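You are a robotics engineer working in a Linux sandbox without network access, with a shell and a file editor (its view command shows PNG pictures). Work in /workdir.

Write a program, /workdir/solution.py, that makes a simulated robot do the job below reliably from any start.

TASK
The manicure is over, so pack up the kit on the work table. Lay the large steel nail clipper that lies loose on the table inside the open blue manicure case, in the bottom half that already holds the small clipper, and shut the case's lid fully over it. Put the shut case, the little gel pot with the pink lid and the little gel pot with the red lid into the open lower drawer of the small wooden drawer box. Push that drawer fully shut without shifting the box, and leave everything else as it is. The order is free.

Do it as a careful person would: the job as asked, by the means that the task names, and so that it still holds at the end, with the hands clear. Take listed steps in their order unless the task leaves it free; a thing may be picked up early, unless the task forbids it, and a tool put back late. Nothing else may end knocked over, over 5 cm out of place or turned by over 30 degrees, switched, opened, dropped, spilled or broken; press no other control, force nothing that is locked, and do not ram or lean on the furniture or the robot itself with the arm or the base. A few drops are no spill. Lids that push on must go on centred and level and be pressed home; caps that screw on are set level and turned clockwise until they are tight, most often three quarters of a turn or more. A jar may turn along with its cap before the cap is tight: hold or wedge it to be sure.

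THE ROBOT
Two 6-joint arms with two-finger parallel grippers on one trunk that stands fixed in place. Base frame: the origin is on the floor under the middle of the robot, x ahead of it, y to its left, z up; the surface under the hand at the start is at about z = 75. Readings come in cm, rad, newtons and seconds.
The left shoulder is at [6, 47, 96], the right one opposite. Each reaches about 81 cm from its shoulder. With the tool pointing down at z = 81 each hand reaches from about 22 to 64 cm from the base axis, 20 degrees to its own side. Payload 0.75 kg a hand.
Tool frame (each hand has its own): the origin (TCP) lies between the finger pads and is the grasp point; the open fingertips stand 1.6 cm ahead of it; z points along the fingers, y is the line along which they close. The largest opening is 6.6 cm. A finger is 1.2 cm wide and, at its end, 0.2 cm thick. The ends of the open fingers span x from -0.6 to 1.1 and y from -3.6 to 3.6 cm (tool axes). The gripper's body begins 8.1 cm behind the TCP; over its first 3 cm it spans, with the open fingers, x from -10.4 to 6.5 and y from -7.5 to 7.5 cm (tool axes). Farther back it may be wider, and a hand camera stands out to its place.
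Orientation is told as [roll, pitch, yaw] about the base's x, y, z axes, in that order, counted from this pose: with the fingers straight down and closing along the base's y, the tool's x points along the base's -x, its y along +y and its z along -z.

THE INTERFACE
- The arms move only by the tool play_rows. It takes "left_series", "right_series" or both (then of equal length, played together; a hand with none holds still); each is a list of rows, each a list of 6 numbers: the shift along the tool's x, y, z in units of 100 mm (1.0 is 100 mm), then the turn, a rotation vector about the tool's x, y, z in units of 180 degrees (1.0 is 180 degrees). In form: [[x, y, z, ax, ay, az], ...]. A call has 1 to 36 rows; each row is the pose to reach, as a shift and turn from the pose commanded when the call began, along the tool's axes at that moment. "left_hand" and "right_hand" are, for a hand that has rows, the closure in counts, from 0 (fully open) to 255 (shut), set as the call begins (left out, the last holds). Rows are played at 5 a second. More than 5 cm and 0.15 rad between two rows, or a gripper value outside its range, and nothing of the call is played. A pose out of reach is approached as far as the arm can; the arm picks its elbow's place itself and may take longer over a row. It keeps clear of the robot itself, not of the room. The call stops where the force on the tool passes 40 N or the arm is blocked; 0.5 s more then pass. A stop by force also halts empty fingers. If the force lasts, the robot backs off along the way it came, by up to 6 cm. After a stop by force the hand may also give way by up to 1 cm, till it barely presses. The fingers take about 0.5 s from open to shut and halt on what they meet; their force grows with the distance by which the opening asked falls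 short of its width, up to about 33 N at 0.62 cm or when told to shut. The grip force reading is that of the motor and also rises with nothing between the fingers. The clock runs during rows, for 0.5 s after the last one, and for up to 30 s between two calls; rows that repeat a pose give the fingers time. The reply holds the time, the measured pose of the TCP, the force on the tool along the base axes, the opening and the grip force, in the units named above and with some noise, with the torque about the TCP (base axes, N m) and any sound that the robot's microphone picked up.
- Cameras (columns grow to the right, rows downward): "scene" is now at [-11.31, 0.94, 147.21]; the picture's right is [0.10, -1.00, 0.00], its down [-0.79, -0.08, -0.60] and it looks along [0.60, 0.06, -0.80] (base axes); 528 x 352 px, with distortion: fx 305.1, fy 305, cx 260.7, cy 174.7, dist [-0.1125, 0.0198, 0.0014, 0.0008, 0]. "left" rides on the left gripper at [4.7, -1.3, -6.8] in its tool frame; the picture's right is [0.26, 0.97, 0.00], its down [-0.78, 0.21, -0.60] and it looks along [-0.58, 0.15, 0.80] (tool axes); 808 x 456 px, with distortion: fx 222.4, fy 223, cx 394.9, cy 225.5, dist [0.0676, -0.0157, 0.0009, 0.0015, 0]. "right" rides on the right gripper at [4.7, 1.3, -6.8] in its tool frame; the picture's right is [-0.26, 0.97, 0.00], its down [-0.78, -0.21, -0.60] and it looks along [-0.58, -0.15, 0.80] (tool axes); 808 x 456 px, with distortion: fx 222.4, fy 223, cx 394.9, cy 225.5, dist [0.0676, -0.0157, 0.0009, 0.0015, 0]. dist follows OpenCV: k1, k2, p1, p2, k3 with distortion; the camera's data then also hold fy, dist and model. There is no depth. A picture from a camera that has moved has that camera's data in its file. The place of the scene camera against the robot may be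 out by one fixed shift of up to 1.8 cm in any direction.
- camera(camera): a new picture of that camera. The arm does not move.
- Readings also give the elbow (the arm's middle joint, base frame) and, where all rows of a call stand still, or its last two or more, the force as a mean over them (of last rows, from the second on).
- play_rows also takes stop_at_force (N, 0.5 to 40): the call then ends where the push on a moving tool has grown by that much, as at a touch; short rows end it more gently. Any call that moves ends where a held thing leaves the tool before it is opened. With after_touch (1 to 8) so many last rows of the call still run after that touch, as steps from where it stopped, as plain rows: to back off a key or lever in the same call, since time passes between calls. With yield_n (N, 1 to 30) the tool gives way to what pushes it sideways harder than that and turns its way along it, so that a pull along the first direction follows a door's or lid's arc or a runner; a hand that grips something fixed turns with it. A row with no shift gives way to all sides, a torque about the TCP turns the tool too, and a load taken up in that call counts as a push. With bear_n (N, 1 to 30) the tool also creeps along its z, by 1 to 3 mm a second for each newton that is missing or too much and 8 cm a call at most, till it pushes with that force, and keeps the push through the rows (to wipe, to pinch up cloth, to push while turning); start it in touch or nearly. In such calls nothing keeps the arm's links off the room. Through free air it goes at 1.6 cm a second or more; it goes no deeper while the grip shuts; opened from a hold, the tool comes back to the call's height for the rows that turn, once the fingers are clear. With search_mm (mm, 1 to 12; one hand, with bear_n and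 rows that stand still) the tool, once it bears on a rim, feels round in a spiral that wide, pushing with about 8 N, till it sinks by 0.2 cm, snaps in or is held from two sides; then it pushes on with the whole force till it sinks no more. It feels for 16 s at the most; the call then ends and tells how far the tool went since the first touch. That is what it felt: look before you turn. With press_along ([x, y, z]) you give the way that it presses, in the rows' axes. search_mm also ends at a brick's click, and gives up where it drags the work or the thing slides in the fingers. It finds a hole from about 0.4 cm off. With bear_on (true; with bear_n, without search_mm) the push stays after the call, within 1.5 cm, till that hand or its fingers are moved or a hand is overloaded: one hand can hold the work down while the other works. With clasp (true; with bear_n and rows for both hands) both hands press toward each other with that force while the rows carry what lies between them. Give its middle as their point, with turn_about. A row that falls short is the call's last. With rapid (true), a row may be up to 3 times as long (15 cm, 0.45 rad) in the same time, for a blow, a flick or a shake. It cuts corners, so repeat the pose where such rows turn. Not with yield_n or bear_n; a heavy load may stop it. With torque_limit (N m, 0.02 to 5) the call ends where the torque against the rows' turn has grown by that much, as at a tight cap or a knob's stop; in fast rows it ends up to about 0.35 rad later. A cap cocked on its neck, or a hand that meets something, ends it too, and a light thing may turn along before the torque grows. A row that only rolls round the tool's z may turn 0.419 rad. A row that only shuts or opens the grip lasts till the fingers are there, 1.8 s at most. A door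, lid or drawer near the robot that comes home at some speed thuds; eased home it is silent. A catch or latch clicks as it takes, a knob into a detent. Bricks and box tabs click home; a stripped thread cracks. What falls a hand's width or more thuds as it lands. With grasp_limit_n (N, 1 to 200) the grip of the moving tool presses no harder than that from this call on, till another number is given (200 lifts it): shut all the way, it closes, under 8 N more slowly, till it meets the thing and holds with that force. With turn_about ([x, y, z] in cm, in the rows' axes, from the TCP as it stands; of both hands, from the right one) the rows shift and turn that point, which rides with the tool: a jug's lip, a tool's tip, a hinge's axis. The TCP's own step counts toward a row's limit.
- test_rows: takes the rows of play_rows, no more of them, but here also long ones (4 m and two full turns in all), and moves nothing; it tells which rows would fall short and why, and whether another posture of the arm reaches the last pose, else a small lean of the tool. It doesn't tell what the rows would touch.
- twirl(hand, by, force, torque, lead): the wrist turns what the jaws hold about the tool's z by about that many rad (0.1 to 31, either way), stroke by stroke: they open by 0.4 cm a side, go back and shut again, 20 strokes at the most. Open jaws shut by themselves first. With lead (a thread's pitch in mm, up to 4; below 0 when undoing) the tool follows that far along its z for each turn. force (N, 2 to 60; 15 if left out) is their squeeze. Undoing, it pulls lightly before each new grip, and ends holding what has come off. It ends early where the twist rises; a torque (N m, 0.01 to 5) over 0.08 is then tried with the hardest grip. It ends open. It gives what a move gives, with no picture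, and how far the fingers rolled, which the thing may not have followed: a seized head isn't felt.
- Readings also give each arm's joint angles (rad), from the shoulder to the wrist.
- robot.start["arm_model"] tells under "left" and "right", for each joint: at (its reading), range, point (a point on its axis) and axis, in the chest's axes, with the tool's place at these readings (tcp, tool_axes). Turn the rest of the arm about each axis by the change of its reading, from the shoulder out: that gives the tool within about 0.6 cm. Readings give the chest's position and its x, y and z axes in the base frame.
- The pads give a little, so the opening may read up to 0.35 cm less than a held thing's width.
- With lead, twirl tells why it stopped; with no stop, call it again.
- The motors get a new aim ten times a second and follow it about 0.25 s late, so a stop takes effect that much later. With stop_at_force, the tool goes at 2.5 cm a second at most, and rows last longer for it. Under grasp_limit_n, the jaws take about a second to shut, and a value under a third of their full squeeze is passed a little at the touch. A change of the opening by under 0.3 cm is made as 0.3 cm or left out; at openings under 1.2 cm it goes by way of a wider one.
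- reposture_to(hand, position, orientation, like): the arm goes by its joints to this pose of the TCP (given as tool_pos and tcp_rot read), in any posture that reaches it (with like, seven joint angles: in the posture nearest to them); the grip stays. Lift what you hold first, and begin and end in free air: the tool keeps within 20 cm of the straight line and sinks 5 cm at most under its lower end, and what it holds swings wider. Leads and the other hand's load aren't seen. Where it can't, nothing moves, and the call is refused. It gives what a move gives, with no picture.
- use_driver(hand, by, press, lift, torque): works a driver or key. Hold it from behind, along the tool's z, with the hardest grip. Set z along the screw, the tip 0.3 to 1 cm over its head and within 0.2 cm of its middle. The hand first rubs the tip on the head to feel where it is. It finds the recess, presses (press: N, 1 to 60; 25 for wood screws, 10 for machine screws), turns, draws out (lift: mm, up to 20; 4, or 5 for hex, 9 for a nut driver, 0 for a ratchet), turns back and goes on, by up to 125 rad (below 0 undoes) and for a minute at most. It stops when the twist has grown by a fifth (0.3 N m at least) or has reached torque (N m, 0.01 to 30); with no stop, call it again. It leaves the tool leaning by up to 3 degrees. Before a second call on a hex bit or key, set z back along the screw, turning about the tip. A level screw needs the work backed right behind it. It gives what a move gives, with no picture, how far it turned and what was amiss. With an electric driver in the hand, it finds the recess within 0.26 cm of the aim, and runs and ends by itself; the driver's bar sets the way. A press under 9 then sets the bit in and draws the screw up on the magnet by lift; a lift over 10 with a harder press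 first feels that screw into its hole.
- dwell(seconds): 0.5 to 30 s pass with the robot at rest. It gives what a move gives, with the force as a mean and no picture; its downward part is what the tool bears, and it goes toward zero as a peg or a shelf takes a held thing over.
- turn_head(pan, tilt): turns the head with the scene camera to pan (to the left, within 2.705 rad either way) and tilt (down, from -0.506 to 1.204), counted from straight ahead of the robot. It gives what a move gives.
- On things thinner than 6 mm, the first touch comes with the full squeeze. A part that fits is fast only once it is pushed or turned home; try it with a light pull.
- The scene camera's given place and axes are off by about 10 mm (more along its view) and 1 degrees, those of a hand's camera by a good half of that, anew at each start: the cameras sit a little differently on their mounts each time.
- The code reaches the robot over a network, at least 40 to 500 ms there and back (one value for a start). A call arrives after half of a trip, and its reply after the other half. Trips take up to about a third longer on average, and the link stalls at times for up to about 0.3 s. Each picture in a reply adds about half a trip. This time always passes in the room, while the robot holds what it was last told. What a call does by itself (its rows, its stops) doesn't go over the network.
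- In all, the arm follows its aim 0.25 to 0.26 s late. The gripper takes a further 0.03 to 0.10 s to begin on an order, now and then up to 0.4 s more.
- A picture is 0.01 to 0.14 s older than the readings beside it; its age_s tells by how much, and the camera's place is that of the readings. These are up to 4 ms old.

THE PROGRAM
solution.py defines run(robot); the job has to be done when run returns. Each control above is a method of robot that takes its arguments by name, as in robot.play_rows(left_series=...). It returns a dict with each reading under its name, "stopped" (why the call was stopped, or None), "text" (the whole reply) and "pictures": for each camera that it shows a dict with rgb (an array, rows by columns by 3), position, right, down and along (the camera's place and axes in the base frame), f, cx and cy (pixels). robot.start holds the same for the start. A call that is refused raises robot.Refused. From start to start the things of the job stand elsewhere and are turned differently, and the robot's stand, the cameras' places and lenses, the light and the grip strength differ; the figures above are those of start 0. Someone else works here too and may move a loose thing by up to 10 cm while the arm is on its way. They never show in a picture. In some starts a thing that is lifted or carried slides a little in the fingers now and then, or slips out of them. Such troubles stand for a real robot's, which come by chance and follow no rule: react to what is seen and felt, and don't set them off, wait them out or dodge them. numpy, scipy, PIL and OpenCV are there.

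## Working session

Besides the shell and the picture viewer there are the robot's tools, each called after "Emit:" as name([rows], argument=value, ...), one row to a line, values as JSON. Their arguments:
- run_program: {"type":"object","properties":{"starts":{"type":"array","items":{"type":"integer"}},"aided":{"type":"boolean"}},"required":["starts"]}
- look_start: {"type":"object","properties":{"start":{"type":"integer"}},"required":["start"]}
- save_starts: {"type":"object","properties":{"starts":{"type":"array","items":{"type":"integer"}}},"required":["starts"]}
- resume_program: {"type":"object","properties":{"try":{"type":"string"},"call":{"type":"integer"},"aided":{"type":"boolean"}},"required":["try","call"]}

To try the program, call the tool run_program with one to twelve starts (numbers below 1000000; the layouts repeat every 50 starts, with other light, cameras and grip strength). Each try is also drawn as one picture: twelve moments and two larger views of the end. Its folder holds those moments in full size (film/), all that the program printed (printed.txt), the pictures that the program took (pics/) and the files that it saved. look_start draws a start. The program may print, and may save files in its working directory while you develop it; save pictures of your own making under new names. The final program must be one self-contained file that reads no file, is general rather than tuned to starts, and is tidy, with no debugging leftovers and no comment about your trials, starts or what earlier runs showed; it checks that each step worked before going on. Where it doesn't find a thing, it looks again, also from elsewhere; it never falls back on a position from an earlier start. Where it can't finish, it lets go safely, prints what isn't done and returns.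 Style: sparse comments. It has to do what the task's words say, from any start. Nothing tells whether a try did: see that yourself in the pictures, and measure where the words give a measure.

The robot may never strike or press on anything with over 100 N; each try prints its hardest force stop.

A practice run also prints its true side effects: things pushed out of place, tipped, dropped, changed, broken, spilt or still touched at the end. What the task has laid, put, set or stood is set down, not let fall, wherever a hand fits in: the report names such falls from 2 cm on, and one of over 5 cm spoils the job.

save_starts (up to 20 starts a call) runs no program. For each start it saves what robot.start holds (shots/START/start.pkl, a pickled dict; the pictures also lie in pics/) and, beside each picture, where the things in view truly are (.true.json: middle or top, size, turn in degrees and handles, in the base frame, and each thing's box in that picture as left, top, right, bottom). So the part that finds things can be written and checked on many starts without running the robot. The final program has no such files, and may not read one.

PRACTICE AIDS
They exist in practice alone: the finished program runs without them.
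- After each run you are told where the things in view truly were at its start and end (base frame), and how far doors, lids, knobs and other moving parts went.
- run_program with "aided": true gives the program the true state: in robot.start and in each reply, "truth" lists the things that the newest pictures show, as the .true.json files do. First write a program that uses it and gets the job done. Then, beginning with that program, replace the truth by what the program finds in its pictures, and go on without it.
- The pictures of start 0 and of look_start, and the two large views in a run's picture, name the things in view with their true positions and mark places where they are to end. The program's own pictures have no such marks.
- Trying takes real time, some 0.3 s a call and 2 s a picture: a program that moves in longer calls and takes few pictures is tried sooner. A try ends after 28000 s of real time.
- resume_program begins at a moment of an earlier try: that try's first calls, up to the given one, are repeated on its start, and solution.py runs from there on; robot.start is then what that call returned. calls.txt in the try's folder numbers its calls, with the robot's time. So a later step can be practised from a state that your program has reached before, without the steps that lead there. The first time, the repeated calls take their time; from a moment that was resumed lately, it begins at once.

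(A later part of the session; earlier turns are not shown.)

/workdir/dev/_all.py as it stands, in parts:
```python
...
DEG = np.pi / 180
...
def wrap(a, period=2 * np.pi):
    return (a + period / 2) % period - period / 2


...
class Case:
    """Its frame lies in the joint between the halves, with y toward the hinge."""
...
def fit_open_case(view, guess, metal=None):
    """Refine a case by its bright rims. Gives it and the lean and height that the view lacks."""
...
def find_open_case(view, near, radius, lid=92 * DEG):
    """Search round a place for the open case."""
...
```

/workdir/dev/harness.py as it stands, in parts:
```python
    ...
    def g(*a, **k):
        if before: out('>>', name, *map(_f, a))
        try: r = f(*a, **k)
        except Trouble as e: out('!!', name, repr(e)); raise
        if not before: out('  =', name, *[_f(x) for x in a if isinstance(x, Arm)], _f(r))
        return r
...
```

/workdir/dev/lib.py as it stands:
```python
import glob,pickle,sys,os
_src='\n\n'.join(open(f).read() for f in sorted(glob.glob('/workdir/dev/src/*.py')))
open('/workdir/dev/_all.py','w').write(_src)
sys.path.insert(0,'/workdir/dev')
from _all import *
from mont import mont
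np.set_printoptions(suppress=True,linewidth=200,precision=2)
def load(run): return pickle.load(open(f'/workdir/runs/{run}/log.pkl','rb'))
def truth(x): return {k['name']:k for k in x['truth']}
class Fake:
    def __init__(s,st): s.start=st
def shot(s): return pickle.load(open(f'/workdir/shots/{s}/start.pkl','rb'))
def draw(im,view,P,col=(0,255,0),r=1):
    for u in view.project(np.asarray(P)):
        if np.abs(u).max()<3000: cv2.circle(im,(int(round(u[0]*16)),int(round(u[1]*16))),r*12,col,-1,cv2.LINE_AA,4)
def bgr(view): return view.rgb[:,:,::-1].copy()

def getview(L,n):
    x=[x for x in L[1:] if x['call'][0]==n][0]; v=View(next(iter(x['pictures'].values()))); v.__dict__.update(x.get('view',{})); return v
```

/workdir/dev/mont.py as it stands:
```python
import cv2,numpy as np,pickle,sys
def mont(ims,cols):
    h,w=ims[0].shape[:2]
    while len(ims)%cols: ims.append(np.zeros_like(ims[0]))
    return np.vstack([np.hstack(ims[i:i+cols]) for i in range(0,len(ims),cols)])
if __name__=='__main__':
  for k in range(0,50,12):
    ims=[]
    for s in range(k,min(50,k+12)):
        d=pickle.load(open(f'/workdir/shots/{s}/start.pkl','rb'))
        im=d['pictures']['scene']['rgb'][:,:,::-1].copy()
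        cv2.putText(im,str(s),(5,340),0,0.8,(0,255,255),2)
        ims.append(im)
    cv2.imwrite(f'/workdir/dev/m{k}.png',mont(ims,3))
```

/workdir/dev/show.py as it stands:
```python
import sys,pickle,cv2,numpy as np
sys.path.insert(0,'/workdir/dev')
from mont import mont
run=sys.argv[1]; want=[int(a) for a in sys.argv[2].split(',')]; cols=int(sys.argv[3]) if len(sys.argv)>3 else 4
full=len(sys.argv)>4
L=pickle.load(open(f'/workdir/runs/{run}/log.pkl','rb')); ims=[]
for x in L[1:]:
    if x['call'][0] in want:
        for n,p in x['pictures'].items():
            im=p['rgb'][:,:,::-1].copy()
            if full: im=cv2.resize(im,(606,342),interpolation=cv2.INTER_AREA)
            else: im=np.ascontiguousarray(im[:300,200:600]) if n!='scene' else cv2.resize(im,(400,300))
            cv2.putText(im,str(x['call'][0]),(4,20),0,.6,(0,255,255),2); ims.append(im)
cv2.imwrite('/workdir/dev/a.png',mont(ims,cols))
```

Emit:
run_program(starts=[39,44,49,4,5,6,7,8], aided=true)

```text
start 39: the program ran to its end; ended at 336 s after 171 calls; force stops 0; side effects: none; picture: runs/018_start39/film.png
truly, at the start (base frame, cm): large nail clipper middle [22.7, -36.0, 75.1], turned 168.0 degrees; manicure case middle [36.3, -23.0, 75.7], turned 154.0 degrees; blue manicure case lid middle [34.4, -26.7, 79.1], turned to 92.3 degrees (shut 0.0, open 180.0); inside of the drawer box lower drawer top [39.8, 15.0, 76.6], turned -90.0 degrees; pink gel pot middle [32.0, 37.0, 76.0], turned -90.0 degrees; red gel pot middle [22.0, 35.0, 76.0], turned -90.0 degrees; drawer box lower drawer middle [39.5, 15.0, 77.8], slid to 14.0 (shut 0.0, open 14.5); blue set ear pick elastic middle [34.7, -26.7, 79.9], slid to -0.0 (shut 0.0, open 0.6); blue set tweezers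 elastic middle [34.7, -26.6, 78.8], slid to -0.0 (shut 0.0, open 0.6); blue case clasp button middle [37.6, -20.1, 76.2], slid to -0.0 (shut 0.0, open 0.2); blue set file elastic middle [34.8, -26.5, 77.5], slid to -0.0 (shut 0.0, open 0.6); blue set large clipper elastic middle [38.2, -22.4, 75.6], slid to -0.0 (shut 0.0, open 0.6); blue set small nail clipper lever middle [36.6, -24.6, 75.8], turned to -0.0 degrees (shut 0.0, open 174.0); blue set spare elastic middle [37.6, -23.6, 75.5], slid to -0.0 (shut 0.0, open 0.6); blue set small nail clipper jaw middle [36.7, -24.6, 75.7], turned to -0.0 degrees (shut 0.0, open 2.0); drawer box upper drawer middle [53.5, 15.0, 84.4], slid to 0.0 (shut 0.0, open 14.5)
truly, at the end (base frame, cm): drawer box lower drawer middle [53.4, 15.0, 77.8], slid to 0.0 (shut 0.0, open 14.5); gold ring middle [41.0, 40.7, 75.2], turned -90.0 degrees; gel brush middle [42.3, -45.0, 75.4], turned -86.0 degrees; silver ring middle [42.1, 38.1, 75.2], turned -90.0 degrees; lid middle [49.5, 37.5, 79.8], turned -70.0 degrees; dial middle [51.0, -45.0, 79.8], turned to 0.0 degrees (shut 0.0, open 355.0); body butter jar middle [49.5, 37.5, 77.5], turned -70.0 degrees; soak bowl middle [47.5, 51.5, 78.4], turned -90.0 degrees; kitchen timer middle [51.0, -45.0, 76.7], turned -90.0 degrees; blue gel pot lid middle [51.5, -34.9, 76.9], turned -76.0 degrees; practice nail on a white stand middle [35.0, -63.0, 76.6], turned -90.0 degrees; blue gel pot middle [51.5, -34.9, 76.0], turned -76.0 degrees; night light switch middle [28.6, -70.0, 81.4], turned to -10.0 degrees (shut -10.0, open 10.0); brush pot middle [54.5, -53.5, 79.9], turned -90.0 degrees; trinket dish middle [46.0, -61.5, 76.2], turned -90.0 degrees; night light middle [28.2, -70.0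, 77.3], turned -90.0 degrees
truly, parts that move: blue manicure case lid turns from 0 (shut) to 180 (open) degrees: 92.3 at the start, -0 to 94.8 on the way, 1 at the end; drawer box lower drawer slides from 0 (shut) to 145 (open) mm: 140 at the start, 0 to 140 on the way, 0 at the end; blue set ear pick elastic slides from 0 (shut) to 6 (open) mm: -0 at the start, -0 to -0 on the way, -0 at the end; blue set tweezers elastic slides from 0 (shut) to 6 (open) mm: -0 at the start, -0 to -0 on the way, -0 at the end; blue case clasp button slides from 0 (shut) to 2 (open) mm: -0 at the start, -0 to -0 on the way, -0 at the end; blue set file elastic slides from 0 (shut) to 6 (open) mm: -0 at the start, -0 to -0 on the way, -0 at the end; blue set large clipper elastic slides from 0 (shut) to 6 (open) mm: -0 at the start, -0 to 2.1 on the way, 2 at the end; blue set small nail clipper lever turns from 0 (shut) to 174 (open) degrees: -0 at the start, -0 to -0 on the way, -0 at the end

start 44: the program ran to its end; ended at 279 s after 172 calls; force stops 0; side effects: none; picture: runs/018_start44/film.png
truly, at the start (base frame, cm): manicure case middle [40.2, -12.7, 75.7], turned 15.0 degrees; blue manicure case lid middle [39.1, -8.7, 79.1], turned to 92.3 degrees (shut 0.0, open 180.0); inside of the drawer box lower drawer top [59.8, 20.0, 76.6], turned -90.0 degrees; pink gel pot middle [52.0, 42.0, 76.0], turned -90.0 degrees; red gel pot middle [42.0, 40.0, 76.0], turned -90.0 degrees; drawer box lower drawer middle [59.5, 20.0, 77.8], slid to 14.0 (shut 0.0, open 14.5); red gel pot lid middle [42.0, 40.0, 76.9], turned -90.0 degrees; pink gel pot lid middle [52.0, 42.0, 76.9], turned -90.0 degrees; blue set small nail clipper lever middle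 [38.9, -11.7, 75.8], turned to -0.0 degrees (shut 0.0, open 174.0); blue set small clipper elastic middle [38.5, -11.8, 75.7], slid to 0.24 (shut 0.0, open 0.6); blue set small nail clipper jaw middle [38.8, -11.7, 75.7], turned to -0.0 degrees (shut 0.0, open 2.0); small nail clipper middle [38.3, -11.9, 75.5], turned 15.0 degrees; blue set spare elastic middle [38.8, -13.1, 75.5], slid to -0.0 (shut 0.0, open 0.6); blue set large clipper elastic middle [39.2, -14.4, 75.6], slid to -0.0 (shut 0.0, open 0.6); blue case clasp button middle [41.0, -15.8, 76.2], slid to -0.0 (shut 0.0, open 0.2); silver ring middle [62.1, 43.1, 75.2], turned -90.0 degrees
truly, at the end (base frame, cm): drawer box lower drawer middle [73.5, 20.0, 77.8], slid to 0.0 (shut 0.0, open 14.5); night light middle [48.2, -65.0, 77.3], turned -90.0 degrees; practice nail on a white stand middle [55.0, -58.0, 76.6], turned -90.0 degrees; gel brush middle [62.3, -40.0, 75.4], turned -86.0 degrees; practice nail on a black stand middle [55.0, -63.0, 76.6], turned -90.0 degrees; gold ring middle [61.0, 45.7, 75.2], turned -90.0 degrees; silver ring middle [62.1, 43.1, 75.2], turned -90.0 degrees; practice nail on a green stand middle [55.0, -68.0, 76.6], turned -90.0 degrees
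truly, parts that move: blue manicure case lid turns from 0 (shut) to 180 (open) degrees: 92.3 at the start, -0 to 96.1 on the way, 1 at the end; drawer box lower drawer slides from 0 (shut) to 145 (open) mm: 140 at the start, 0 to 140 on the way, 0 at the end; blue set small nail clipper lever turns from 0 (shut) to 174 (open) degrees: -0 at the start, -0 to -0 on the way, -0 at the end; blue set small clipper elastic slides from 0 (shut) to 6 (open) mm: 2.4 at the start, 2.4 to 2.4 on the way, 2.4 at the end; blue set small nail clipper jaw turns from 0 (shut) to 2 (open) degrees: -0 at the start, -0 to -0 on the way, -0 at the end; blue set spare elastic slides from 0 (shut) to 6 (open) mm: -0 at the start, -0 to -0 on the way, -0 at the end; blue set large clipper elastic slides from 0 (shut) to 6 (open) mm: -0 at the start, -0 to 2.1 on the way, 2 at the end; blue case clasp button slides from 0 (shut) to 2 (open) mm: -0 at the start, -0 to -0 on the way, -0 at the end

start 49: the program ran to its end; ended at 317 s after 168 calls; force stops 0; side effects: none; picture: runs/018_start49/film.png
truly, at the start (base frame, cm): large nail clipper middle [31.3, -35.3, 75.1], turned 101.0 degrees; manicure case middle [38.3, -34.1, 75.7], turned -71.0 degrees; blue manicure case lid middle [42.3, -32.8, 79.1], turned to 92.3 degrees (shut 0.0, open 180.0); inside of the drawer box lower drawer top [44.8, 10.0, 76.6], turned -90.0 degrees; pink gel pot middle [37.0, 32.0, 76.0], turned -90.0 degrees; red gel pot middle [27.0, 30.0, 76.0], turned -90.0 degrees; drawer box lower drawer middle [44.5, 10.0, 77.8], slid to 14.0 (shut 0.0, open 14.5); blue set ear pick elastic middle [42.1, -32.6, 79.9], slid to -0.0 (shut 0.0, open 0.6); blue set tweezers elastic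 middle [42.0, -32.7, 78.8], slid to -0.0 (shut 0.0, open 0.6); blue set file elastic middle [41.8, -32.7, 77.5], slid to -0.0 (shut 0.0, open 0.6); blue set small clipper elastic middle [39.1, -32.3, 75.7], slid to 0.24 (shut 0.0, open 0.6); blue set small nail clipper lever middle [39.3, -32.7, 75.8], turned to -0.0 degrees (shut 0.0, open 174.0); blue set large clipper elastic middle [36.5, -33.2, 75.6], slid to -0.0 (shut 0.0, open 0.6); blue set small nail clipper jaw middle [39.2, -32.6, 75.7], turned to -0.0 degrees (shut 0.0, open 2.0); blue set spare elastic middle [37.9, -32.7, 75.5], slid to -0.0 (shut 0.0, open 0.6); small nail clipper middle [39.0, -32.2, 75.5], turned -71.0 degrees
truly, at the end (base frame, cm): drawer box lower drawer middle [58.5, 10.0, 77.8], slid to 0.01 (shut 0.0, open 14.5); gold ring middle [46.0, 35.7, 75.2], turned -90.0 degrees; silver ring middle [47.1, 33.1, 75.2], turned -90.0 degrees; gel brush middle [47.3, -50.1, 75.4], turned -86.0 degrees; lid middle [54.5, 32.5, 79.8], turned -70.0 degrees; soak bowl middle [52.5, 46.5, 78.4], turned -90.0 degrees; dial middle [56.0, -50.0, 79.8], turned to 0.0 degrees (shut 0.0, open 355.0); body butter jar middle [54.5, 32.5, 77.5], turned -70.0 degrees; blue gel pot lid middle [56.5, -39.9, 76.9], turned -76.0 degrees; kitchen timer middle [56.0, -50.0, 76.7], turned -90.0 degrees; blue gel pot middle [56.5, -39.9, 76.0], turned -76.0 degrees; practice nail on a white stand middle [40.0, -68.0, 76.6], turned -90.0 degrees; night light switch middle [33.5, -75.0, 81.4], turned to -10.0 degrees (shut -10.0, open 10.0); brush pot middle [59.5, -58.5, 79.9], turned -90.0 degrees; night light middle [33.2, -75.0, 77.3], turned -90.0 degrees; kettle switch middle [63.8, -46.8, 78.8], turned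 to 0.0 degrees (shut 0.0, open 14.0)
truly, parts that move: blue manicure case lid turns from 0 (shut) to 180 (open) degrees: 92.3 at the start, -0 to 93.4 on the way, 1 at the end; drawer box lower drawer slides from 0 (shut) to 145 (open) mm: 140 at the start, 0.1 to 140.3 on the way, 0.1 at the end; blue set ear pick elastic slides from 0 (shut) to 6 (open) mm: -0 at the start, -0 to -0 on the way, -0 at the end; blue set tweezers elastic slides from 0 (shut) to 6 (open) mm: -0 at the start, -0 to -0 on the way, -0 at the end; blue set file elastic slides from 0 (shut) to 6 (open) mm: -0 at the start, -0 to -0 on the way, -0 at the end; blue set small clipper elastic slides from 0 (shut) to 6 (open) mm: 2.4 at the start, 2.4 to 2.4 on the way, 2.4 at the end; blue set small nail clipper lever turns from 0 (shut) to 174 (open) degrees: -0 at the start, -0 to -0 on the way, -0 at the end; blue set large clipper elastic slides from 0 (shut) to 6 (open) mm: -0 at the start, -0 to 2 on the way, 1.3 at the end

start 4: the program ran to its end; ended at 326 s after 153 calls; force stops 0; side effects: none; picture: runs/018_start4/film.png
truly, at the start (base frame, cm): manicure case middle [27.2, -3.6, 75.7], turned 170.0 degrees; blue manicure case lid middle [26.5, -7.7, 79.1], turned to 92.3 degrees (shut 0.0, open 180.0); inside of the drawer box lower drawer top [44.8, 20.0, 76.6], turned -90.0 degrees; red gel pot middle [27.0, 40.0, 76.0], turned -90.0 degrees; drawer box lower drawer middle [44.5, 20.0, 77.8], slid to 14.0 (shut 0.0, open 14.5); blue set ear pick elastic middle [26.7, -7.6, 79.9], slid to -0.0 (shut 0.0, open 0.6); blue set tweezers elastic middle [26.8, -7.5, 78.8], slid to -0.0 (shut 0.0, open 0.6); blue set file elastic middle [26.8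, -7.4, 77.5], slid to -0.0 (shut 0.0, open 0.6); blue set small nail clipper lever middle [28.0, -5.1, 75.8], turned to -0.0 degrees (shut 0.0, open 174.0); blue set small clipper elastic middle [28.4, -5.2, 75.7], slid to 0.24 (shut 0.0, open 0.6); blue set small nail clipper jaw middle [28.1, -5.1, 75.7], turned to -0.0 degrees (shut 0.0, open 2.0); blue case clasp button middle [27.8, -0.5, 76.2], slid to -0.0 (shut 0.0, open 0.2); blue set large clipper elastic middle [28.9, -2.5, 75.6], slid to -0.0 (shut 0.0, open 0.6); blue set spare elastic middle [28.7, -3.9, 75.5], slid to -0.0 (shut 0.0, open 0.6); small nail clipper middle [28.6, -5.2, 75.5], turned 170.0 degrees; lid middle [54.5, 42.5, 79.8], turned -70.0 degrees
truly, at the end (base frame, cm): drawer box lower drawer middle [58.5, 20.0, 77.8], slid to 0.0 (shut 0.0, open 14.5); gel brush middle [47.3, -40.0, 75.4], turned -86.0 degrees; night light switch middle [33.6, -65.0, 81.4], turned to -10.0 degrees (shut -10.0, open 10.0); gold ring middle [46.0, 45.7, 75.2], turned -90.0 degrees; silver ring middle [47.1, 43.1, 75.2], turned -90.0 degrees; practice nail on a white stand middle [40.0, -58.0, 76.6], turned -90.0 degrees; night light middle [33.2, -65.0, 77.3], turned -90.0 degrees; lid middle [54.5, 42.5, 79.8], turned -70.0 degrees; dial middle [56.0, -40.0, 79.8], turned to 0.0 degrees (shut 0.0, open 355.0); practice nail on a black stand middle [40.0, -63.0, 76.6], turned -90.0 degrees; body butter jar middle [54.5, 42.5, 77.5], turned -70.0 degrees; kitchen timer middle [56.0, -40.0, 76.7], turned -90.0 degrees; trinket dish middle [51.0, -56.5, 76.2], turned -90.0 degrees; lid middle [51.0, -70.0, 96.0], turned -90.0 degrees; soak bowl middle [52.5, 56.5, 78.4], turned -90.0 degrees; brush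 pot middle [59.5, -48.5, 79.9], turned -90.0 degrees
truly, parts that move: blue manicure case lid turns from 0 (shut) to 180 (open) degrees: 92.3 at the start, -0 to 95.1 on the way, 1 at the end; drawer box lower drawer slides from 0 (shut) to 145 (open) mm: 140 at the start, 0 to 140 on the way, 0 at the end; blue set ear pick elastic slides from 0 (shut) to 6 (open) mm: -0 at the start, -0 to -0 on the way, -0 at the end; blue set tweezers elastic slides from 0 (shut) to 6 (open) mm: -0 at the start, -0 to -0 on the way, -0 at the end; blue set file elastic slides from 0 (shut) to 6 (open) mm: -0 at the start, -0 to -0 on the way, -0 at the end; blue set small nail clipper lever turns from 0 (shut) to 174 (open) degrees: -0 at the start, -0 to -0 on the way, -0 at the end; blue set small clipper elastic slides from 0 (shut) to 6 (open) mm: 2.4 at the start, 2.4 to 2.4 on the way, 2.4 at the end; blue set small nail clipper jaw turns from 0 (shut) to 2 (open) degrees: -0 at the start, -0 to -0 on the way, -0 at the end

start 5: the program ran to its end; ended at 343 s after 170 calls; force stops 0; side effects: none; picture: runs/018_start5/film.png
truly, at the start (base frame, cm): large nail clipper middle [34.7, -39.7, 75.1], turned 95.0 degrees; manicure case middle [46.3, -25.6, 75.7], turned 7.0 degrees; blue manicure case lid middle [45.8, -21.5, 79.1], turned to 92.3 degrees (shut 0.0, open 180.0); inside of the drawer box lower drawer top [44.8, 10.0, 76.6], turned -90.0 degrees; pink gel pot middle [37.0, 32.0, 76.0], turned -90.0 degrees; red gel pot middle [27.0, 30.0, 76.0], turned -90.0 degrees; drawer box lower drawer middle [44.5, 10.0, 77.8], slid to 14.0 (shut 0.0, open 14.5); blue set small clipper elastic middle [44.7, -24.5, 75.7], slid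 to 0.24 (shut 0.0, open 0.6); blue set small nail clipper lever middle [45.1, -24.4, 75.8], turned to -0.0 degrees (shut 0.0, open 174.0); blue set small nail clipper jaw middle [45.0, -24.4, 75.7], turned to -0.0 degrees (shut 0.0, open 2.0); blue set spare elastic middle [44.8, -25.8, 75.5], slid to -0.0 (shut 0.0, open 0.6); blue set large clipper elastic middle [45.0, -27.2, 75.6], slid to -0.0 (shut 0.0, open 0.6); drawer box upper drawer middle [58.5, 10.0, 84.4], slid to 0.0 (shut 0.0, open 14.5); red gel pot lid middle [27.0, 30.0, 76.9], turned -90.0 degrees; pink gel pot lid middle [37.0, 32.0, 76.9], turned -90.0 degrees; blue set large nail clipper lever middle [34.6, -39.1, 75.4], turned to -0.0 degrees (shut 0.0, open 174.0)
truly, at the end (base frame, cm): drawer box lower drawer middle [58.5, 10.0, 77.8], slid to 0.0 (shut 0.0, open 14.5); gold ring middle [46.0, 35.7, 75.2], turned -90.0 degrees; silver ring middle [47.1, 33.1, 75.2], turned -90.0 degrees; gel brush middle [47.3, -50.0, 75.4], turned -86.0 degrees; lid middle [54.5, 32.5, 79.8], turned -70.0 degrees; soak bowl middle [52.5, 46.5, 78.4], turned -90.0 degrees; dial middle [56.0, -50.0, 79.8], turned to 0.0 degrees (shut 0.0, open 355.0); body butter jar middle [54.5, 32.5, 77.5], turned -70.0 degrees; blue gel pot lid middle [56.5, -39.9, 76.9], turned -76.0 degrees; kitchen timer middle [56.0, -50.0, 76.7], turned -90.0 degrees; blue gel pot middle [56.5, -39.9, 76.0], turned -76.0 degrees; practice nail on a white stand middle [40.0, -68.0, 76.6], turned -90.0 degrees; night light switch middle [33.6, -75.0, 81.4], turned to -10.0 degrees (shut -10.0, open 10.0); brush pot middle [59.5, -58.5, 79.9], turned -90.0 degrees; night light middle [33.2, -75.0, 77.3], turned -90.0 degrees;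 kettle switch middle [63.8, -46.7, 78.8], turned to 0.0 degrees (shut 0.0, open 14.0)
truly, parts that move: blue manicure case lid turns from 0 (shut) to 180 (open) degrees: 92.3 at the start, -0 to 94.3 on the way, 1 at the end; drawer box lower drawer slides from 0 (shut) to 145 (open) mm: 140 at the start, -0 to 140 on the way, 0 at the end; blue set small clipper elastic slides from 0 (shut) to 6 (open) mm: 2.4 at the start, 2.4 to 2.4 on the way, 2.4 at the end; blue set small nail clipper lever turns from 0 (shut) to 174 (open) degrees: -0 at the start, -0 to -0 on the way, -0 at the end; blue set small nail clipper jaw turns from 0 (shut) to 2 (open) degrees: -0 at the start, -0 to -0 on the way, -0 at the end; blue set spare elastic slides from 0 (shut) to 6 (open) mm: -0 at the start, -0 to -0 on the way, -0 at the end; blue set large clipper elastic slides from 0 (shut) to 6 (open) mm: -0 at the start, -0 to 2.1 on the way, 2 at the end; drawer box upper drawer slides from 0 (shut) to 145 (open) mm: 0 at the start, 0 to 0 on the way, 0 at the end

start 6: the program ran to its end; ended at 329 s after 169 calls; force stops 0; side effects: none; picture: runs/018_start6/film.png
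truly, at the start (base frame, cm): large nail clipper middle [25.7, -26.6, 75.1], turned -35.0 degrees; manicure case middle [41.7, -10.2, 75.7], turned -73.0 degrees; blue manicure case lid middle [45.7, -9.0, 79.1], turned to 92.3 degrees (shut 0.0, open 180.0); inside of the drawer box lower drawer top [44.8, 20.0, 76.6], turned -90.0 degrees; pink gel pot middle [37.0, 42.0, 76.0], turned -90.0 degrees; red gel pot middle [27.0, 40.0, 76.0], turned -90.0 degrees; drawer box lower drawer middle [44.5, 20.0, 77.8], slid to 14.0 (shut 0.0, open 14.5); blue set pusher elastic middle [45.6, -8.8, 81.0], slid to -0.0 (shut 0.0, open 0.6); blue set ear pick elastic middle [45.5, -8.9, 79.9], slid to -0.0 (shut 0.0, open 0.6); blue case clasp button middle [38.6, -11.1, 76.2], slid to -0.0 (shut 0.0, open 0.2); blue set tweezers elastic middle [45.4, -8.9, 78.8], slid to -0.0 (shut 0.0, open 0.6); blue set large clipper elastic middle [40.0, -9.2, 75.6], slid to -0.0 (shut 0.0, open 0.6); blue set spare elastic middle [41.3, -8.8, 75.5], slid to -0.0 (shut 0.0, open 0.6); blue set file elastic middle [45.3, -8.9, 77.5], slid to -0.0 (shut 0.0, open 0.6); blue set small nail clipper lever middle [42.7, -8.9, 75.8], turned to -0.0 degrees (shut 0.0, open 174.0); blue set small clipper elastic middle [42.5, -8.4, 75.7], slid to 0.24 (shut 0.0, open 0.6)
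truly, at the end (base frame, cm): drawer box lower drawer middle [58.5, 20.0, 77.8], slid to 0.0 (shut 0.0, open 14.5); night light switch middle [33.6, -65.0, 81.4], turned to -10.0 degrees (shut -10.0, open 10.0); gel brush middle [47.3, -40.1, 75.4], turned -86.0 degrees; practice nail on a white stand middle [40.0, -58.0, 76.6], turned -90.0 degrees; gold ring middle [46.0, 45.7, 75.2], turned -90.0 degrees; silver ring middle [47.1, 43.1, 75.2], turned -90.0 degrees; night light middle [33.2, -65.0, 77.3], turned -90.0 degrees; lid middle [54.5, 42.5, 79.8], turned -70.0 degrees; dial middle [56.0, -40.0, 79.8], turned to 0.0 degrees (shut 0.0, open 355.0); practice nail on a black stand middle [40.0, -63.0, 76.6], turned -90.0 degrees; body butter jar middle [54.5, 42.5, 77.5], turned -70.0 degrees; trinket dish middle [51.0, -56.5, 76.2], turned -90.0 degrees; kitchen timer middle [56.0, -40.0, 76.7], turned -90.0 degrees; lid middle [51.0, -70.0, 96.0], turned -90.0 degrees; practice nail on a green stand middle [40.0, -68.0, 76.6], turned -90.0 degrees; brush pot middle [59.5, -48.5, 79.9], turned -90.0 degrees
truly, parts that move: blue manicure case lid turns from 0 (shut) to 180 (open) degrees: 92.3 at the start, -0 to 93.2 on the way, 1 at the end; drawer box lower drawer slides from 0 (shut) to 145 (open) mm: 140 at the start, 0 to 140 on the way, 0 at the end; blue set pusher elastic slides from 0 (shut) to 6 (open) mm: -0 at the start, -0 to -0 on the way, -0 at the end; blue set ear pick elastic slides from 0 (shut) to 6 (open) mm: -0 at the start, -0 to -0 on the way, -0 at the end; blue case clasp button slides from 0 (shut) to 2 (open) mm: -0 at the start, -0 to -0 on the way, -0 at the end; blue set tweezers elastic slides from 0 (shut) to 6 (open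) mm: -0 at the start, -0 to -0 on the way, -0 at the end; blue set large clipper elastic slides from 0 (shut) to 6 (open) mm: -0 at the start, -0 to 2.2 on the way, 2 at the end; blue set spare elastic slides from 0 (shut) to 6 (open) mm: -0 at the start, -0 to -0 on the way, -0 at the end

start 7: the program ran to its end; ended at 266 s after 176 calls; force stops 0; side effects: none; picture: runs/018_start7/film.png
truly, at the start (base frame, cm): large nail clipper middle [35.5, -34.3, 75.1], turned -13.0 degrees; manicure case middle [39.1, -25.0, 75.7], turned 34.0 degrees; blue manicure case lid middle [36.7, -21.5, 79.1], turned to 92.3 degrees (shut 0.0, open 180.0); inside of the drawer box lower drawer top [49.8, 15.0, 76.6], turned -90.0 degrees; pink gel pot middle [42.0, 37.0, 76.0], turned -90.0 degrees; red gel pot middle [32.0, 35.0, 76.0], turned -90.0 degrees; drawer box lower drawer middle [49.5, 15.0, 77.8], slid to 14.0 (shut 0.0, open 14.5); blue set small nail clipper lever middle [37.5, -24.5, 75.8], turned to -0.0 degrees (shut 0.0, open 174.0); blue set small nail clipper jaw middle [37.4, -24.5, 75.7], turned to -0.0 degrees (shut 0.0, open 2.0); blue set small clipper elastic middle [37.1, -24.7, 75.7], slid to 0.24 (shut 0.0, open 0.6); small nail clipper middle [37.0, -24.8, 75.5], turned 34.0 degrees; blue set spare elastic middle [37.9, -25.8, 75.5], slid to -0.0 (shut 0.0, open 0.6); blue case clasp button middle [40.8, -27.6, 76.2], slid to -0.0 (shut 0.0, open 0.2); blue set large clipper elastic middle [38.6, -27.0, 75.6], slid to -0.0 (shut 0.0, open 0.6); blue set large nail clipper lever middle [36.1, -34.5, 75.4], turned to -0.0 degrees (shut 0.0, open 174.0); blue set large nail clipper jaw middle [36.0, -34.4, 75.3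], turned to -0.0 degrees (shut 0.0, open 2.0)
truly, at the end (base frame, cm): drawer box lower drawer middle [63.5, 15.0, 77.8], slid to 0.0 (shut 0.0, open 14.5); gold ring middle [51.0, 40.7, 75.2], turned -90.0 degrees; gel brush middle [52.3, -45.1, 75.4], turned -86.0 degrees; silver ring middle [52.1, 38.1, 75.2], turned -90.0 degrees; practice nail on a white stand middle [45.0, -63.0, 76.6], turned -90.0 degrees; night light middle [38.2, -70.0, 77.3], turned -90.0 degrees; lid middle [59.5, 37.5, 79.8], turned -70.0 degrees; dial middle [61.0, -45.0, 79.8], turned to 0.0 degrees (shut 0.0, open 355.0); body butter jar middle [59.5, 37.5, 77.5], turned -70.0 degrees; soak bowl middle [57.5, 51.5, 78.4], turned -90.0 degrees; practice nail on a black stand middle [45.0, -68.0, 76.6], turned -90.0 degrees; kitchen timer middle [61.0, -45.0, 76.7], turned -90.0 degrees; blue gel pot lid middle [61.5, -34.9, 76.9], turned -76.0 degrees; trinket dish middle [56.0, -61.5, 76.2], turned -90.0 degrees; blue gel pot middle [61.5, -34.9, 76.0], turned -76.0 degrees; brush pot middle [64.5, -53.5, 79.9], turned -90.0 degrees
truly, parts that move: blue manicure case lid turns from 0 (shut) to 180 (open) degrees: 92.3 at the start, -0 to 94.8 on the way, 1 at the end; drawer box lower drawer slides from 0 (shut) to 145 (open) mm: 140 at the start, 0 to 140 on the way, 0 at the end; blue set small nail clipper lever turns from 0 (shut) to 174 (open) degrees: -0 at the start, -0 to -0 on the way, -0 at the end; blue set small nail clipper jaw turns from 0 (shut) to 2 (open) degrees: -0 at the start, -0 to -0 on the way, -0 at the end; blue set small clipper elastic slides from 0 (shut) to 6 (open) mm: 2.4 at the start, 2.4 to 2.4 on the way, 2.4 at the end; blue set spare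 elastic slides from 0 (shut) to 6 (open) mm: -0 at the start, -0 to -0 on the way, -0 at the end; blue case clasp button slides from 0 (shut) to 2 (open) mm: -0 at the start, -0 to -0 on the way, -0 at the end; blue set large clipper elastic slides from 0 (shut) to 6 (open) mm: -0 at the start, -0 to 2.1 on the way, 2 at the end

start 8: the program ran to its end; ended at 575 s after 309 calls; force stops 0; side effects: none; picture: runs/018_start8/film.png
truly, at the start (base frame, cm): manicure case middle [38.9, -14.5, 75.7], turned 74.0 degrees; blue manicure case lid middle [34.9, -13.3, 79.1], turned to 92.3 degrees (shut 0.0, open 180.0); inside of the drawer box lower drawer top [49.8, 20.0, 76.6], turned -90.0 degrees; pink gel pot middle [42.0, 42.0, 76.0], turned -90.0 degrees; red gel pot middle [32.0, 40.0, 76.0], turned -90.0 degrees; drawer box lower drawer middle [49.5, 20.0, 77.8], slid to 14.0 (shut 0.0, open 14.5); blue set small nail clipper lever middle [37.3, -15.1, 75.8], turned to -0.0 degrees (shut 0.0, open 174.0); blue set small nail clipper jaw middle [37.3, -15.2, 75.7], turned to -0.0 degrees (shut 0.0, open 2.0); blue set small clipper elastic middle [37.2, -15.5, 75.7], slid to 0.24 (shut 0.0, open 0.6); small nail clipper middle [37.2, -15.7, 75.5], turned 74.0 degrees; blue set spare elastic middle [38.5, -15.9, 75.5], slid to -0.0 (shut 0.0, open 0.6); blue case clasp button middle [42.0, -15.4, 76.2], slid to -0.0 (shut 0.0, open 0.2); blue set large clipper elastic middle [39.8, -16.3, 75.6], slid to -0.0 (shut 0.0, open 0.6); red gel pot lid middle [32.0, 40.0, 76.9], turned -90.0 degrees; pink gel pot lid middle [42.0, 42.0, 76.9], turned -90.0 degrees; drawer box upper drawer middle [63.5, 20.0, 84.4], slid to 0.0 (shut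 0.0, open 14.5)
truly, at the end (base frame, cm): drawer box lower drawer middle [63.5, 20.0, 77.8], slid to 0.0 (shut 0.0, open 14.5); practice nail on a white stand middle [45.0, -58.0, 76.6], turned -90.0 degrees; night light middle [38.2, -65.0, 77.3], turned -90.0 degrees; gel brush middle [52.3, -40.1, 75.4], turned -86.0 degrees; gold ring middle [51.0, 45.7, 75.2], turned -90.0 degrees; silver ring middle [52.1, 43.1, 75.2], turned -90.0 degrees; practice nail on a black stand middle [45.0, -63.0, 76.6], turned -90.0 degrees; dial middle [61.0, -40.0, 79.8], turned to 0.0 degrees (shut 0.0, open 355.0); lid middle [59.5, 42.5, 79.8], turned -70.0 degrees; trinket dish middle [56.0, -56.5, 76.2], turned -90.0 degrees; practice nail on a green stand middle [45.0, -68.0, 76.6], turned -90.0 degrees; kitchen timer middle [61.0, -40.0, 76.7], turned -90.0 degrees; body butter jar middle [59.5, 42.5, 77.5], turned -70.0 degrees; blue gel pot lid middle [61.5, -29.9, 76.9], turned -76.0 degrees; brush pot middle [64.5, -48.5, 79.9], turned -90.0 degrees; soak bowl middle [57.5, 56.5, 78.4], turned -90.0 degrees
truly, parts that move: blue manicure case lid turns from 0 (shut) to 180 (open) degrees: 92.3 at the start, 0.4 to 94.4 on the way, 1 at the end; drawer box lower drawer slides from 0 (shut) to 145 (open) mm: 140 at the start, -0 to 140 on the way, 0 at the end; blue set small nail clipper lever turns from 0 (shut) to 174 (open) degrees: -0 at the start, -0 to -0 on the way, -0 at the end; blue set small nail clipper jaw turns from 0 (shut) to 2 (open) degrees: -0 at the start, -0 to -0 on the way, -0 at the end; blue set small clipper elastic slides from 0 (shut) to 6 (open) mm: 2.4 at the start, 2.4 to 2.4 on the way, 2.4 at the end; blue set spare elastic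 slides from 0 (shut) to 6 (open) mm: -0 at the start, -0 to -0 on the way, -0 at the end; blue case clasp button slides from 0 (shut) to 2 (open) mm: -0 at the start, -0 to -0 on the way, -0 at the end; blue set large clipper elastic slides from 0 (shut) to 6 (open) mm: -0 at the start, -0 to 2.1 on the way, 2 at the end
Trying again: the case is not where it was.
Trying again: the case is not where it was.
Trying again: the case is not where it was.
Trying again: the case is not where it was.
```

```bash
cd /workdir/dev && python3 rep.py 018 | cut -c1-700
```

```text
018_start39 clip@14 lid@44 press@47 hand@54 take@54 set@60 take@80 set@87 pot@103 pot@124 pot@145 front 2.34/0.32 front 2.43/0.74 front -0.01/0.67 letgo@170
    low: drawer@78:0.39 drawer@136:0.36
    end: out 0.0 box shift -0.1 0.0 manicure [-7.  -5.6] z77.1 t0 pink [-10.6   3.5] z77.6 t0 red [-5.4  5. ] z77.6 t0 lid 1.0 clip-case [ 75.8 154.    8. ]
018_start4 clip@19 lid@50 press@53 take@65 set@73 pot@89 pot@109 pot@130 front 2.33/0.72 front 0.01/0.75 letgo@152
    end: out 0.0 box shift 0.0 0.0 manicure [-7.1 -4.2] z77.1 t0 pink [-10.3   3.9] z77.6 t0 red [-5.5  4.8] z77.6 t0 lid 1.0 clip-case [ 75.8 168.    8. ]
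018_start44 clip@16 lid@50 press@53 hand@61 take@61 set@67 take@85 set@91 pot@105 pot@127 pot@149 front 2.40/0.75 front -0.00/0.71 letgo@171
    low: drawer@7:0.26
    end: out 0.0 box shift 0.0 0.0 manicure [-6.9 -4.4] z77.1 t0 pink [-9.9  3. ] z77.6 t0 red [-5.4  4.7] z77.6 t0 lid 1.0 clip-case [75.8 11.   8. ]
018_start49 clip@17 lid@46 press@49 hand@57 take@57 set@65 take@84 set@90 pot@102 pot@122 pot@144 front 2.03/0.75 front 0.02/0.73 letgo@167
    end: out 0.01 box shift 0.0 0.0 manicure [-6.9 -4.9] z77.2 t1 pink [-5.2  5.8] z77.6 t0 red [-10.    4.1] z77.6 t0 lid 1.0 clip-case [ 75.7 107.    6. ]
018_start5 clip@16 lid@47 press@50 hand@58 take@58 set@64 take@82 set@89 pot@103 pot@123 pot@145 front 2.50/0.77 front -0.00/0.75 letgo@169
    low: drawer@115:0.54
    end: out -0.0 box shift 0.0 0.0 manicure [-6.6 -4.1] z77.1 t0 pink [-5.1  5.9] z77.6 t0 red [-9.8  3.4] z77.6 t0 lid 1.0 clip-case [75.8  5.   8. ]
018_start6 clip@16 lid@47 press@50 hand@58 take@58 set@65 take@84 set@90 pot@104 pot@125 pot@146 front 2.27/0.71 front 0.01/0.69 letgo@168
    end: out 0.0 box shift 0.0 0.0 manicure [-6.5 -4.2] z77.1 t0 pink [-10.    3.7] z77.6 t0 red [-5.1  4.7] z77.6 t0 lid 1.0 clip-case [ 75.7 108.    6. ]
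018_start7 clip@16 lid@51 press@54 hand@61 take@61 set@67 take@86 set@92 pot@106 pot@127 pot@149 front 2.98/0.75 front 0.00/0.75 letgo@175
    low: case@38:0.59 drawer@139:0.46
    end: out 0.0 box shift 0.0 0.0 manicure [-7.  -4.5] z77.1 t0 pink [-9.9  3.1] z77.6 t0 red [-5.1  4.8] z77.6 t0 lid 1.0 clip-case [75.9 33.  10. ]
018_start8 clip@16 !!the case is not where it was letgo@38 clip@53 !!the case is not where it was letgo@71 clip@86 !!the case is not where it was letgo@104 clip@118 !!the case is not where it was letgo@137 clip@152 lid@184 press@187 hand@194 take@194 set@200 take@219 set@226 pot@240 pot@262 pot@283 front 1.97/0.61 front 0.05/0.57 letgo@308
    low: case@38:None case@71:None case@104:None case@137:None case@171:0.56 drawer@275:0.51
    printed: Trying again: the case is not where it was. | Trying again: the case is not where it was. | Trying again: the case is not where it was. | Trying again: the case is not where it was.
    end: out -0.0 box shift 0.0 0.0 manicure [-7.  -4.2] z77.1 t0 pink [-5.  5.] z77.6 t0 red [-9.3  3.8] z77.6 t0 lid 1.0 clip-case [75.7 -2.   7. ]
```

```bash
cd /workdir/dev && sed -n '/^14 /,/^42 /p' /workdir/runs/018_start8/out.txt | cut -c1-150; python3 show.py 018_start8 14,38,71,171 2 full
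```

```text
14 camera scene
15 play r 9 34.0 [42.89, -29.8, 87.74] [ 0 -1 25] F [-11  -5   2] op 6.6
16 camera right
  = sight_clipper R[ 0.14  1.01 -0.14] Clipper([ 41.94 -29.07] yaw -49 s 0.93)
>> lay_clipper . Case([ 38.88 -14.28] yaw 76.7 lid 94 fl 75.0 s 0.73) Clipper([ 41.94 -29.07] yaw -49 s 0.93)
17 play r 16 38.7 [42.23, -29.7, 81.2] [  0   0 -49] F [0 0 6] op 4.0
18 camera right
  = sight_clipper R[ 0.14  1.01 -0.14] Clipper([ 41.94 -28.67] yaw -49 s 0.98)
19 play r 3 40.7 [42.46, -29.32, 78.82] [  1   0 -49] F [ 2 -1  6] op 3.0
20 play r 2 41.9 [42.5, -29.14, 77.8] [  1   0 -50] F [-10  -6   5] op 3.0
21 play r 2 43.2 [42.47, -29.13, 77.36] [  1   0 -49] F [2 0 6] op 3.0
22 play r 1 44.3 [42.34, -29.38, 76.87] [  1   0 -49] F [-3  0  6] op 3.0
23 play r 1 45.3 [42.36, -29.32, 76.62] [  1   0 -50] F [-4 -4 10] op 2.98
24 play r 1 46.3 [42.41, -29.29, 76.6] [  1  -1 -50] F [-3 -4 16] op 2.9
25 play r 2 47.5 [42.47, -29.31, 76.61] [  1   0 -49] F [-5 -1 25] op 2.81
  = touch_down R[ 0.14  1.01 -0.14] -0.18
26 play r 2 48.8 [42.37, -29.21, 76.91] [  0   0 -50] F [ 3  1 -9] op 3.0
27 play r 1 49.9 [42.63, -29.35, 76.91] [  1   0 -49] F [10  6 -3] op 3.0
28 play r 1 50.9 [42.64, -29.36, 76.88] [  1   0 -49] F [ 9  4 -1] op 3.0
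29 play r 1 51.9 [42.73, -29.3, 76.87] [  2   0 -49] F [ 7  4 -1] op 3.0
30 play r 1 52.9 [42.76, -29.29, 76.86] [  2  -1 -49] F [5 4 0] op 3.0
31 play r 1 54.0 [42.83, -29.27, 76.84] [  2  -1 -49] F [2 2 3] op 3.0
32 play r 1 55.0 [42.91, -29.24, 76.83] [  2  -1 -49] F [1 0 4] op 3.0
33 play r 4 56.8 [42.92, -29.3, 76.83] [  2  -1 -49] F [-5 -3  3] op 1.8
      T e nail clipper [42.1, -28.9, 75.1] -50.0 0
34 play r 1 57.8 [42.92, -29.3, 76.82] [  2  -1 -49] F [-5 -3  4] op 1.8
35 play r 4 59.6 [42.94, -29.26, 76.8] [  2  -1 -49] F [-1  0  8] op 1.11
      T e nail clipper [42.4, -28.7, 75.1] -51.0 0
36 play r 9 62.2 [42.91, -29.21, 85.81] [  2  -1 -49] F [ 0  0 -9] op 1.11
      T e nail clipper [42.3, -28.7, 84.1] -51.0 1
37 play r 22 67.4 [40.25, -13.43, 85.1] [-1 -1 77] F [1 0 5] op 1.11
      T e nail clipper [40.0, -14.8, 83.5] 75.0 1
38 camera right
  = fit_shut_case (Case([ 36.71 -14.25] yaw -13.4 lid 0 fl 75.0 s 0.33), [-0.   -0.   -0.12])
  = sight_case R[ 0.14  1.01 -0.14] None
!! lay_clipper Trouble('the case is not where it was')
>> let_go .
39 play r 1 70.2 [40.18, -13.43, 85.8] [ 0  0 77] F [ 1  0 -9] op 1.11
      T e nail clipper [40.0, -14.8, 84.2] 75.0 1
40 play r 27 76.5 [42.44, -29.21, 79.22] [  1   0 -50] F [3 2 6] op 1.11
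      T e nail clipper [41.9, -28.6, 77.6] -52.0 1
41 play r 3 77.9 [42.28, -29.42, 77.53] [  0   0 -50] F [-7 -4  6] op 1.11
      T e nail clipper [41.7, -28.9, 75.9] -52.0 2
42 play r 1 79.0 [42.25, -29.31, 77.09] [  0   0 -49] F [-5 -3  5] op 1.11
```

View /workdir/dev/a.png

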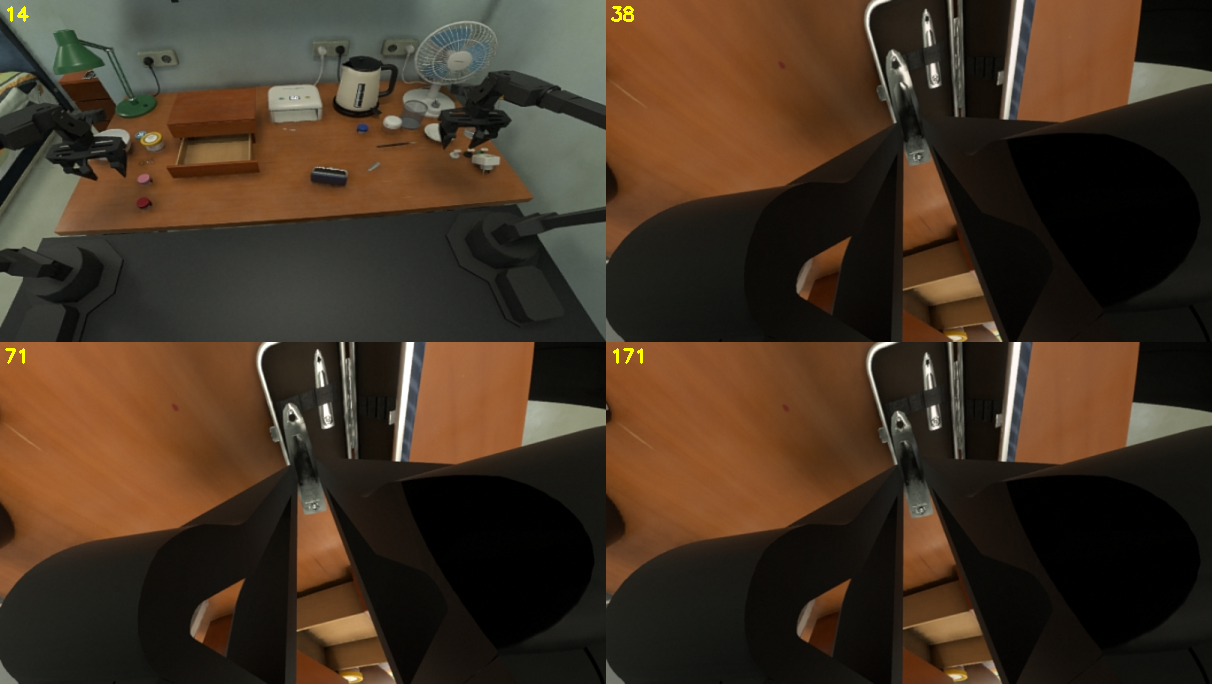

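```bash
cd /workdir/dev && cat > t32.py <<'E'
from lib import *
import re
for d in sorted(glob.glob('/workdir/runs/01[78]*')):
    run=d.split('/')[-1]; L=load(run); T={}; o=[]
    for x in L:
        if 'truth' in x: T.update(truth(x))
        if 'view' in x and x['view'].get('load') is not None and 'right' in x['pictures'] and x['view']['opening']<2:
            v=getview(L,x['call'][0]); t=T['manicure case']; g=Case(np.array(t['centre'][:2])+[.4,-.4],(t['yaw']+2)*DEG)
            a,fa=fit_open_case(v,g); b,fb=find_open_case(v,g.xy,3.0)
            e=lambda c:'%s %.0f s%.2f'%(np.round(c.xy-t['centre'][:2],1),wrap(c.yaw-t['yaw']*DEG)/DEG,c.score)
            print(run,x['call'][0],'prior',e(a),'| search',e(b))
E
python3 t32.py
```

```text
017_start25 29 prior [0.2 0.3] 1 s0.69 | search [0.2 0.3] 1 s0.69
017_start39 91 prior [ 0.1 -0. ] 1 s0.64 | search [ 0.1 -0. ] 1 s0.64
017_start41 40 prior [ 0.9 -0.1] -1 s0.64 | search [ 0.9 -0.1] -1 s0.64
017_start44 119 prior [-0.  -0.5] 2 s0.70 | search [ 0.  -0.5] 2 s0.70
017_start45 28 prior [-0.2  0.2] -2 s0.76 | search [-0.2  0.2] -2 s0.74
017_start46 28 prior [-0.1 -0.3] -4 s0.63 | search [-0.2 -0.3] -4 s0.66
017_start47 28 prior [-0.2 -0.1] 4 s0.69 | search [-0.2 -0.1] 4 s0.69
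017_start49 209 prior [0.2 0.7] 2 s0.71 | search [0.2 0.7] 2 s0.71
018_start39 31 prior [-0.2 -0.1] 0 s0.69 | search [-0.2 -0. ] 0 s0.69
018_start4 38 prior [0.5 0.3] 5 s0.75 | search [0.5 0.3] 5 s0.74
018_start44 38 prior [ 0.1 -0.5] 2 s0.68 | search [ 0.1 -0.5] 2 s0.68
018_start49 34 prior [0.3 0.7] 2 s0.71 | search [0.3 0.7] 2 s0.71
018_start5 34 prior [-0.2  0.2] -3 s0.62 | search [-0.2  0.2] -3 s0.63
018_start6 35 prior [-0.5  0.8] 1 s0.71 | search [-0.5  0.8] 1 s0.71
018_start7 38 prior [ 0.1 -0.1] 4 s0.53 | search [-0.3  0. ] 4 s0.58
018_start8 38 prior [ 0.4 -0.4] 2 s0.00 | search [-2.6 -1.4] 54 s0.15
018_start8 71 prior [ 0.4 -0.4] 2 s0.00 | search [-3.2 -2.4] -74 s0.13
018_start8 104 prior [ 0.4 -0.4] 2 s0.00 | search [-1.7  1.2] -84 s0.23
018_start8 137 prior [ 0.4 -0.4] 2 s0.00 | search [-2.9 -1.3] 60 s0.16
018_start8 171 prior [ 0.4 -0.4] 2 s0.00 | search [-1.8  0.2] -86 s0.20
```

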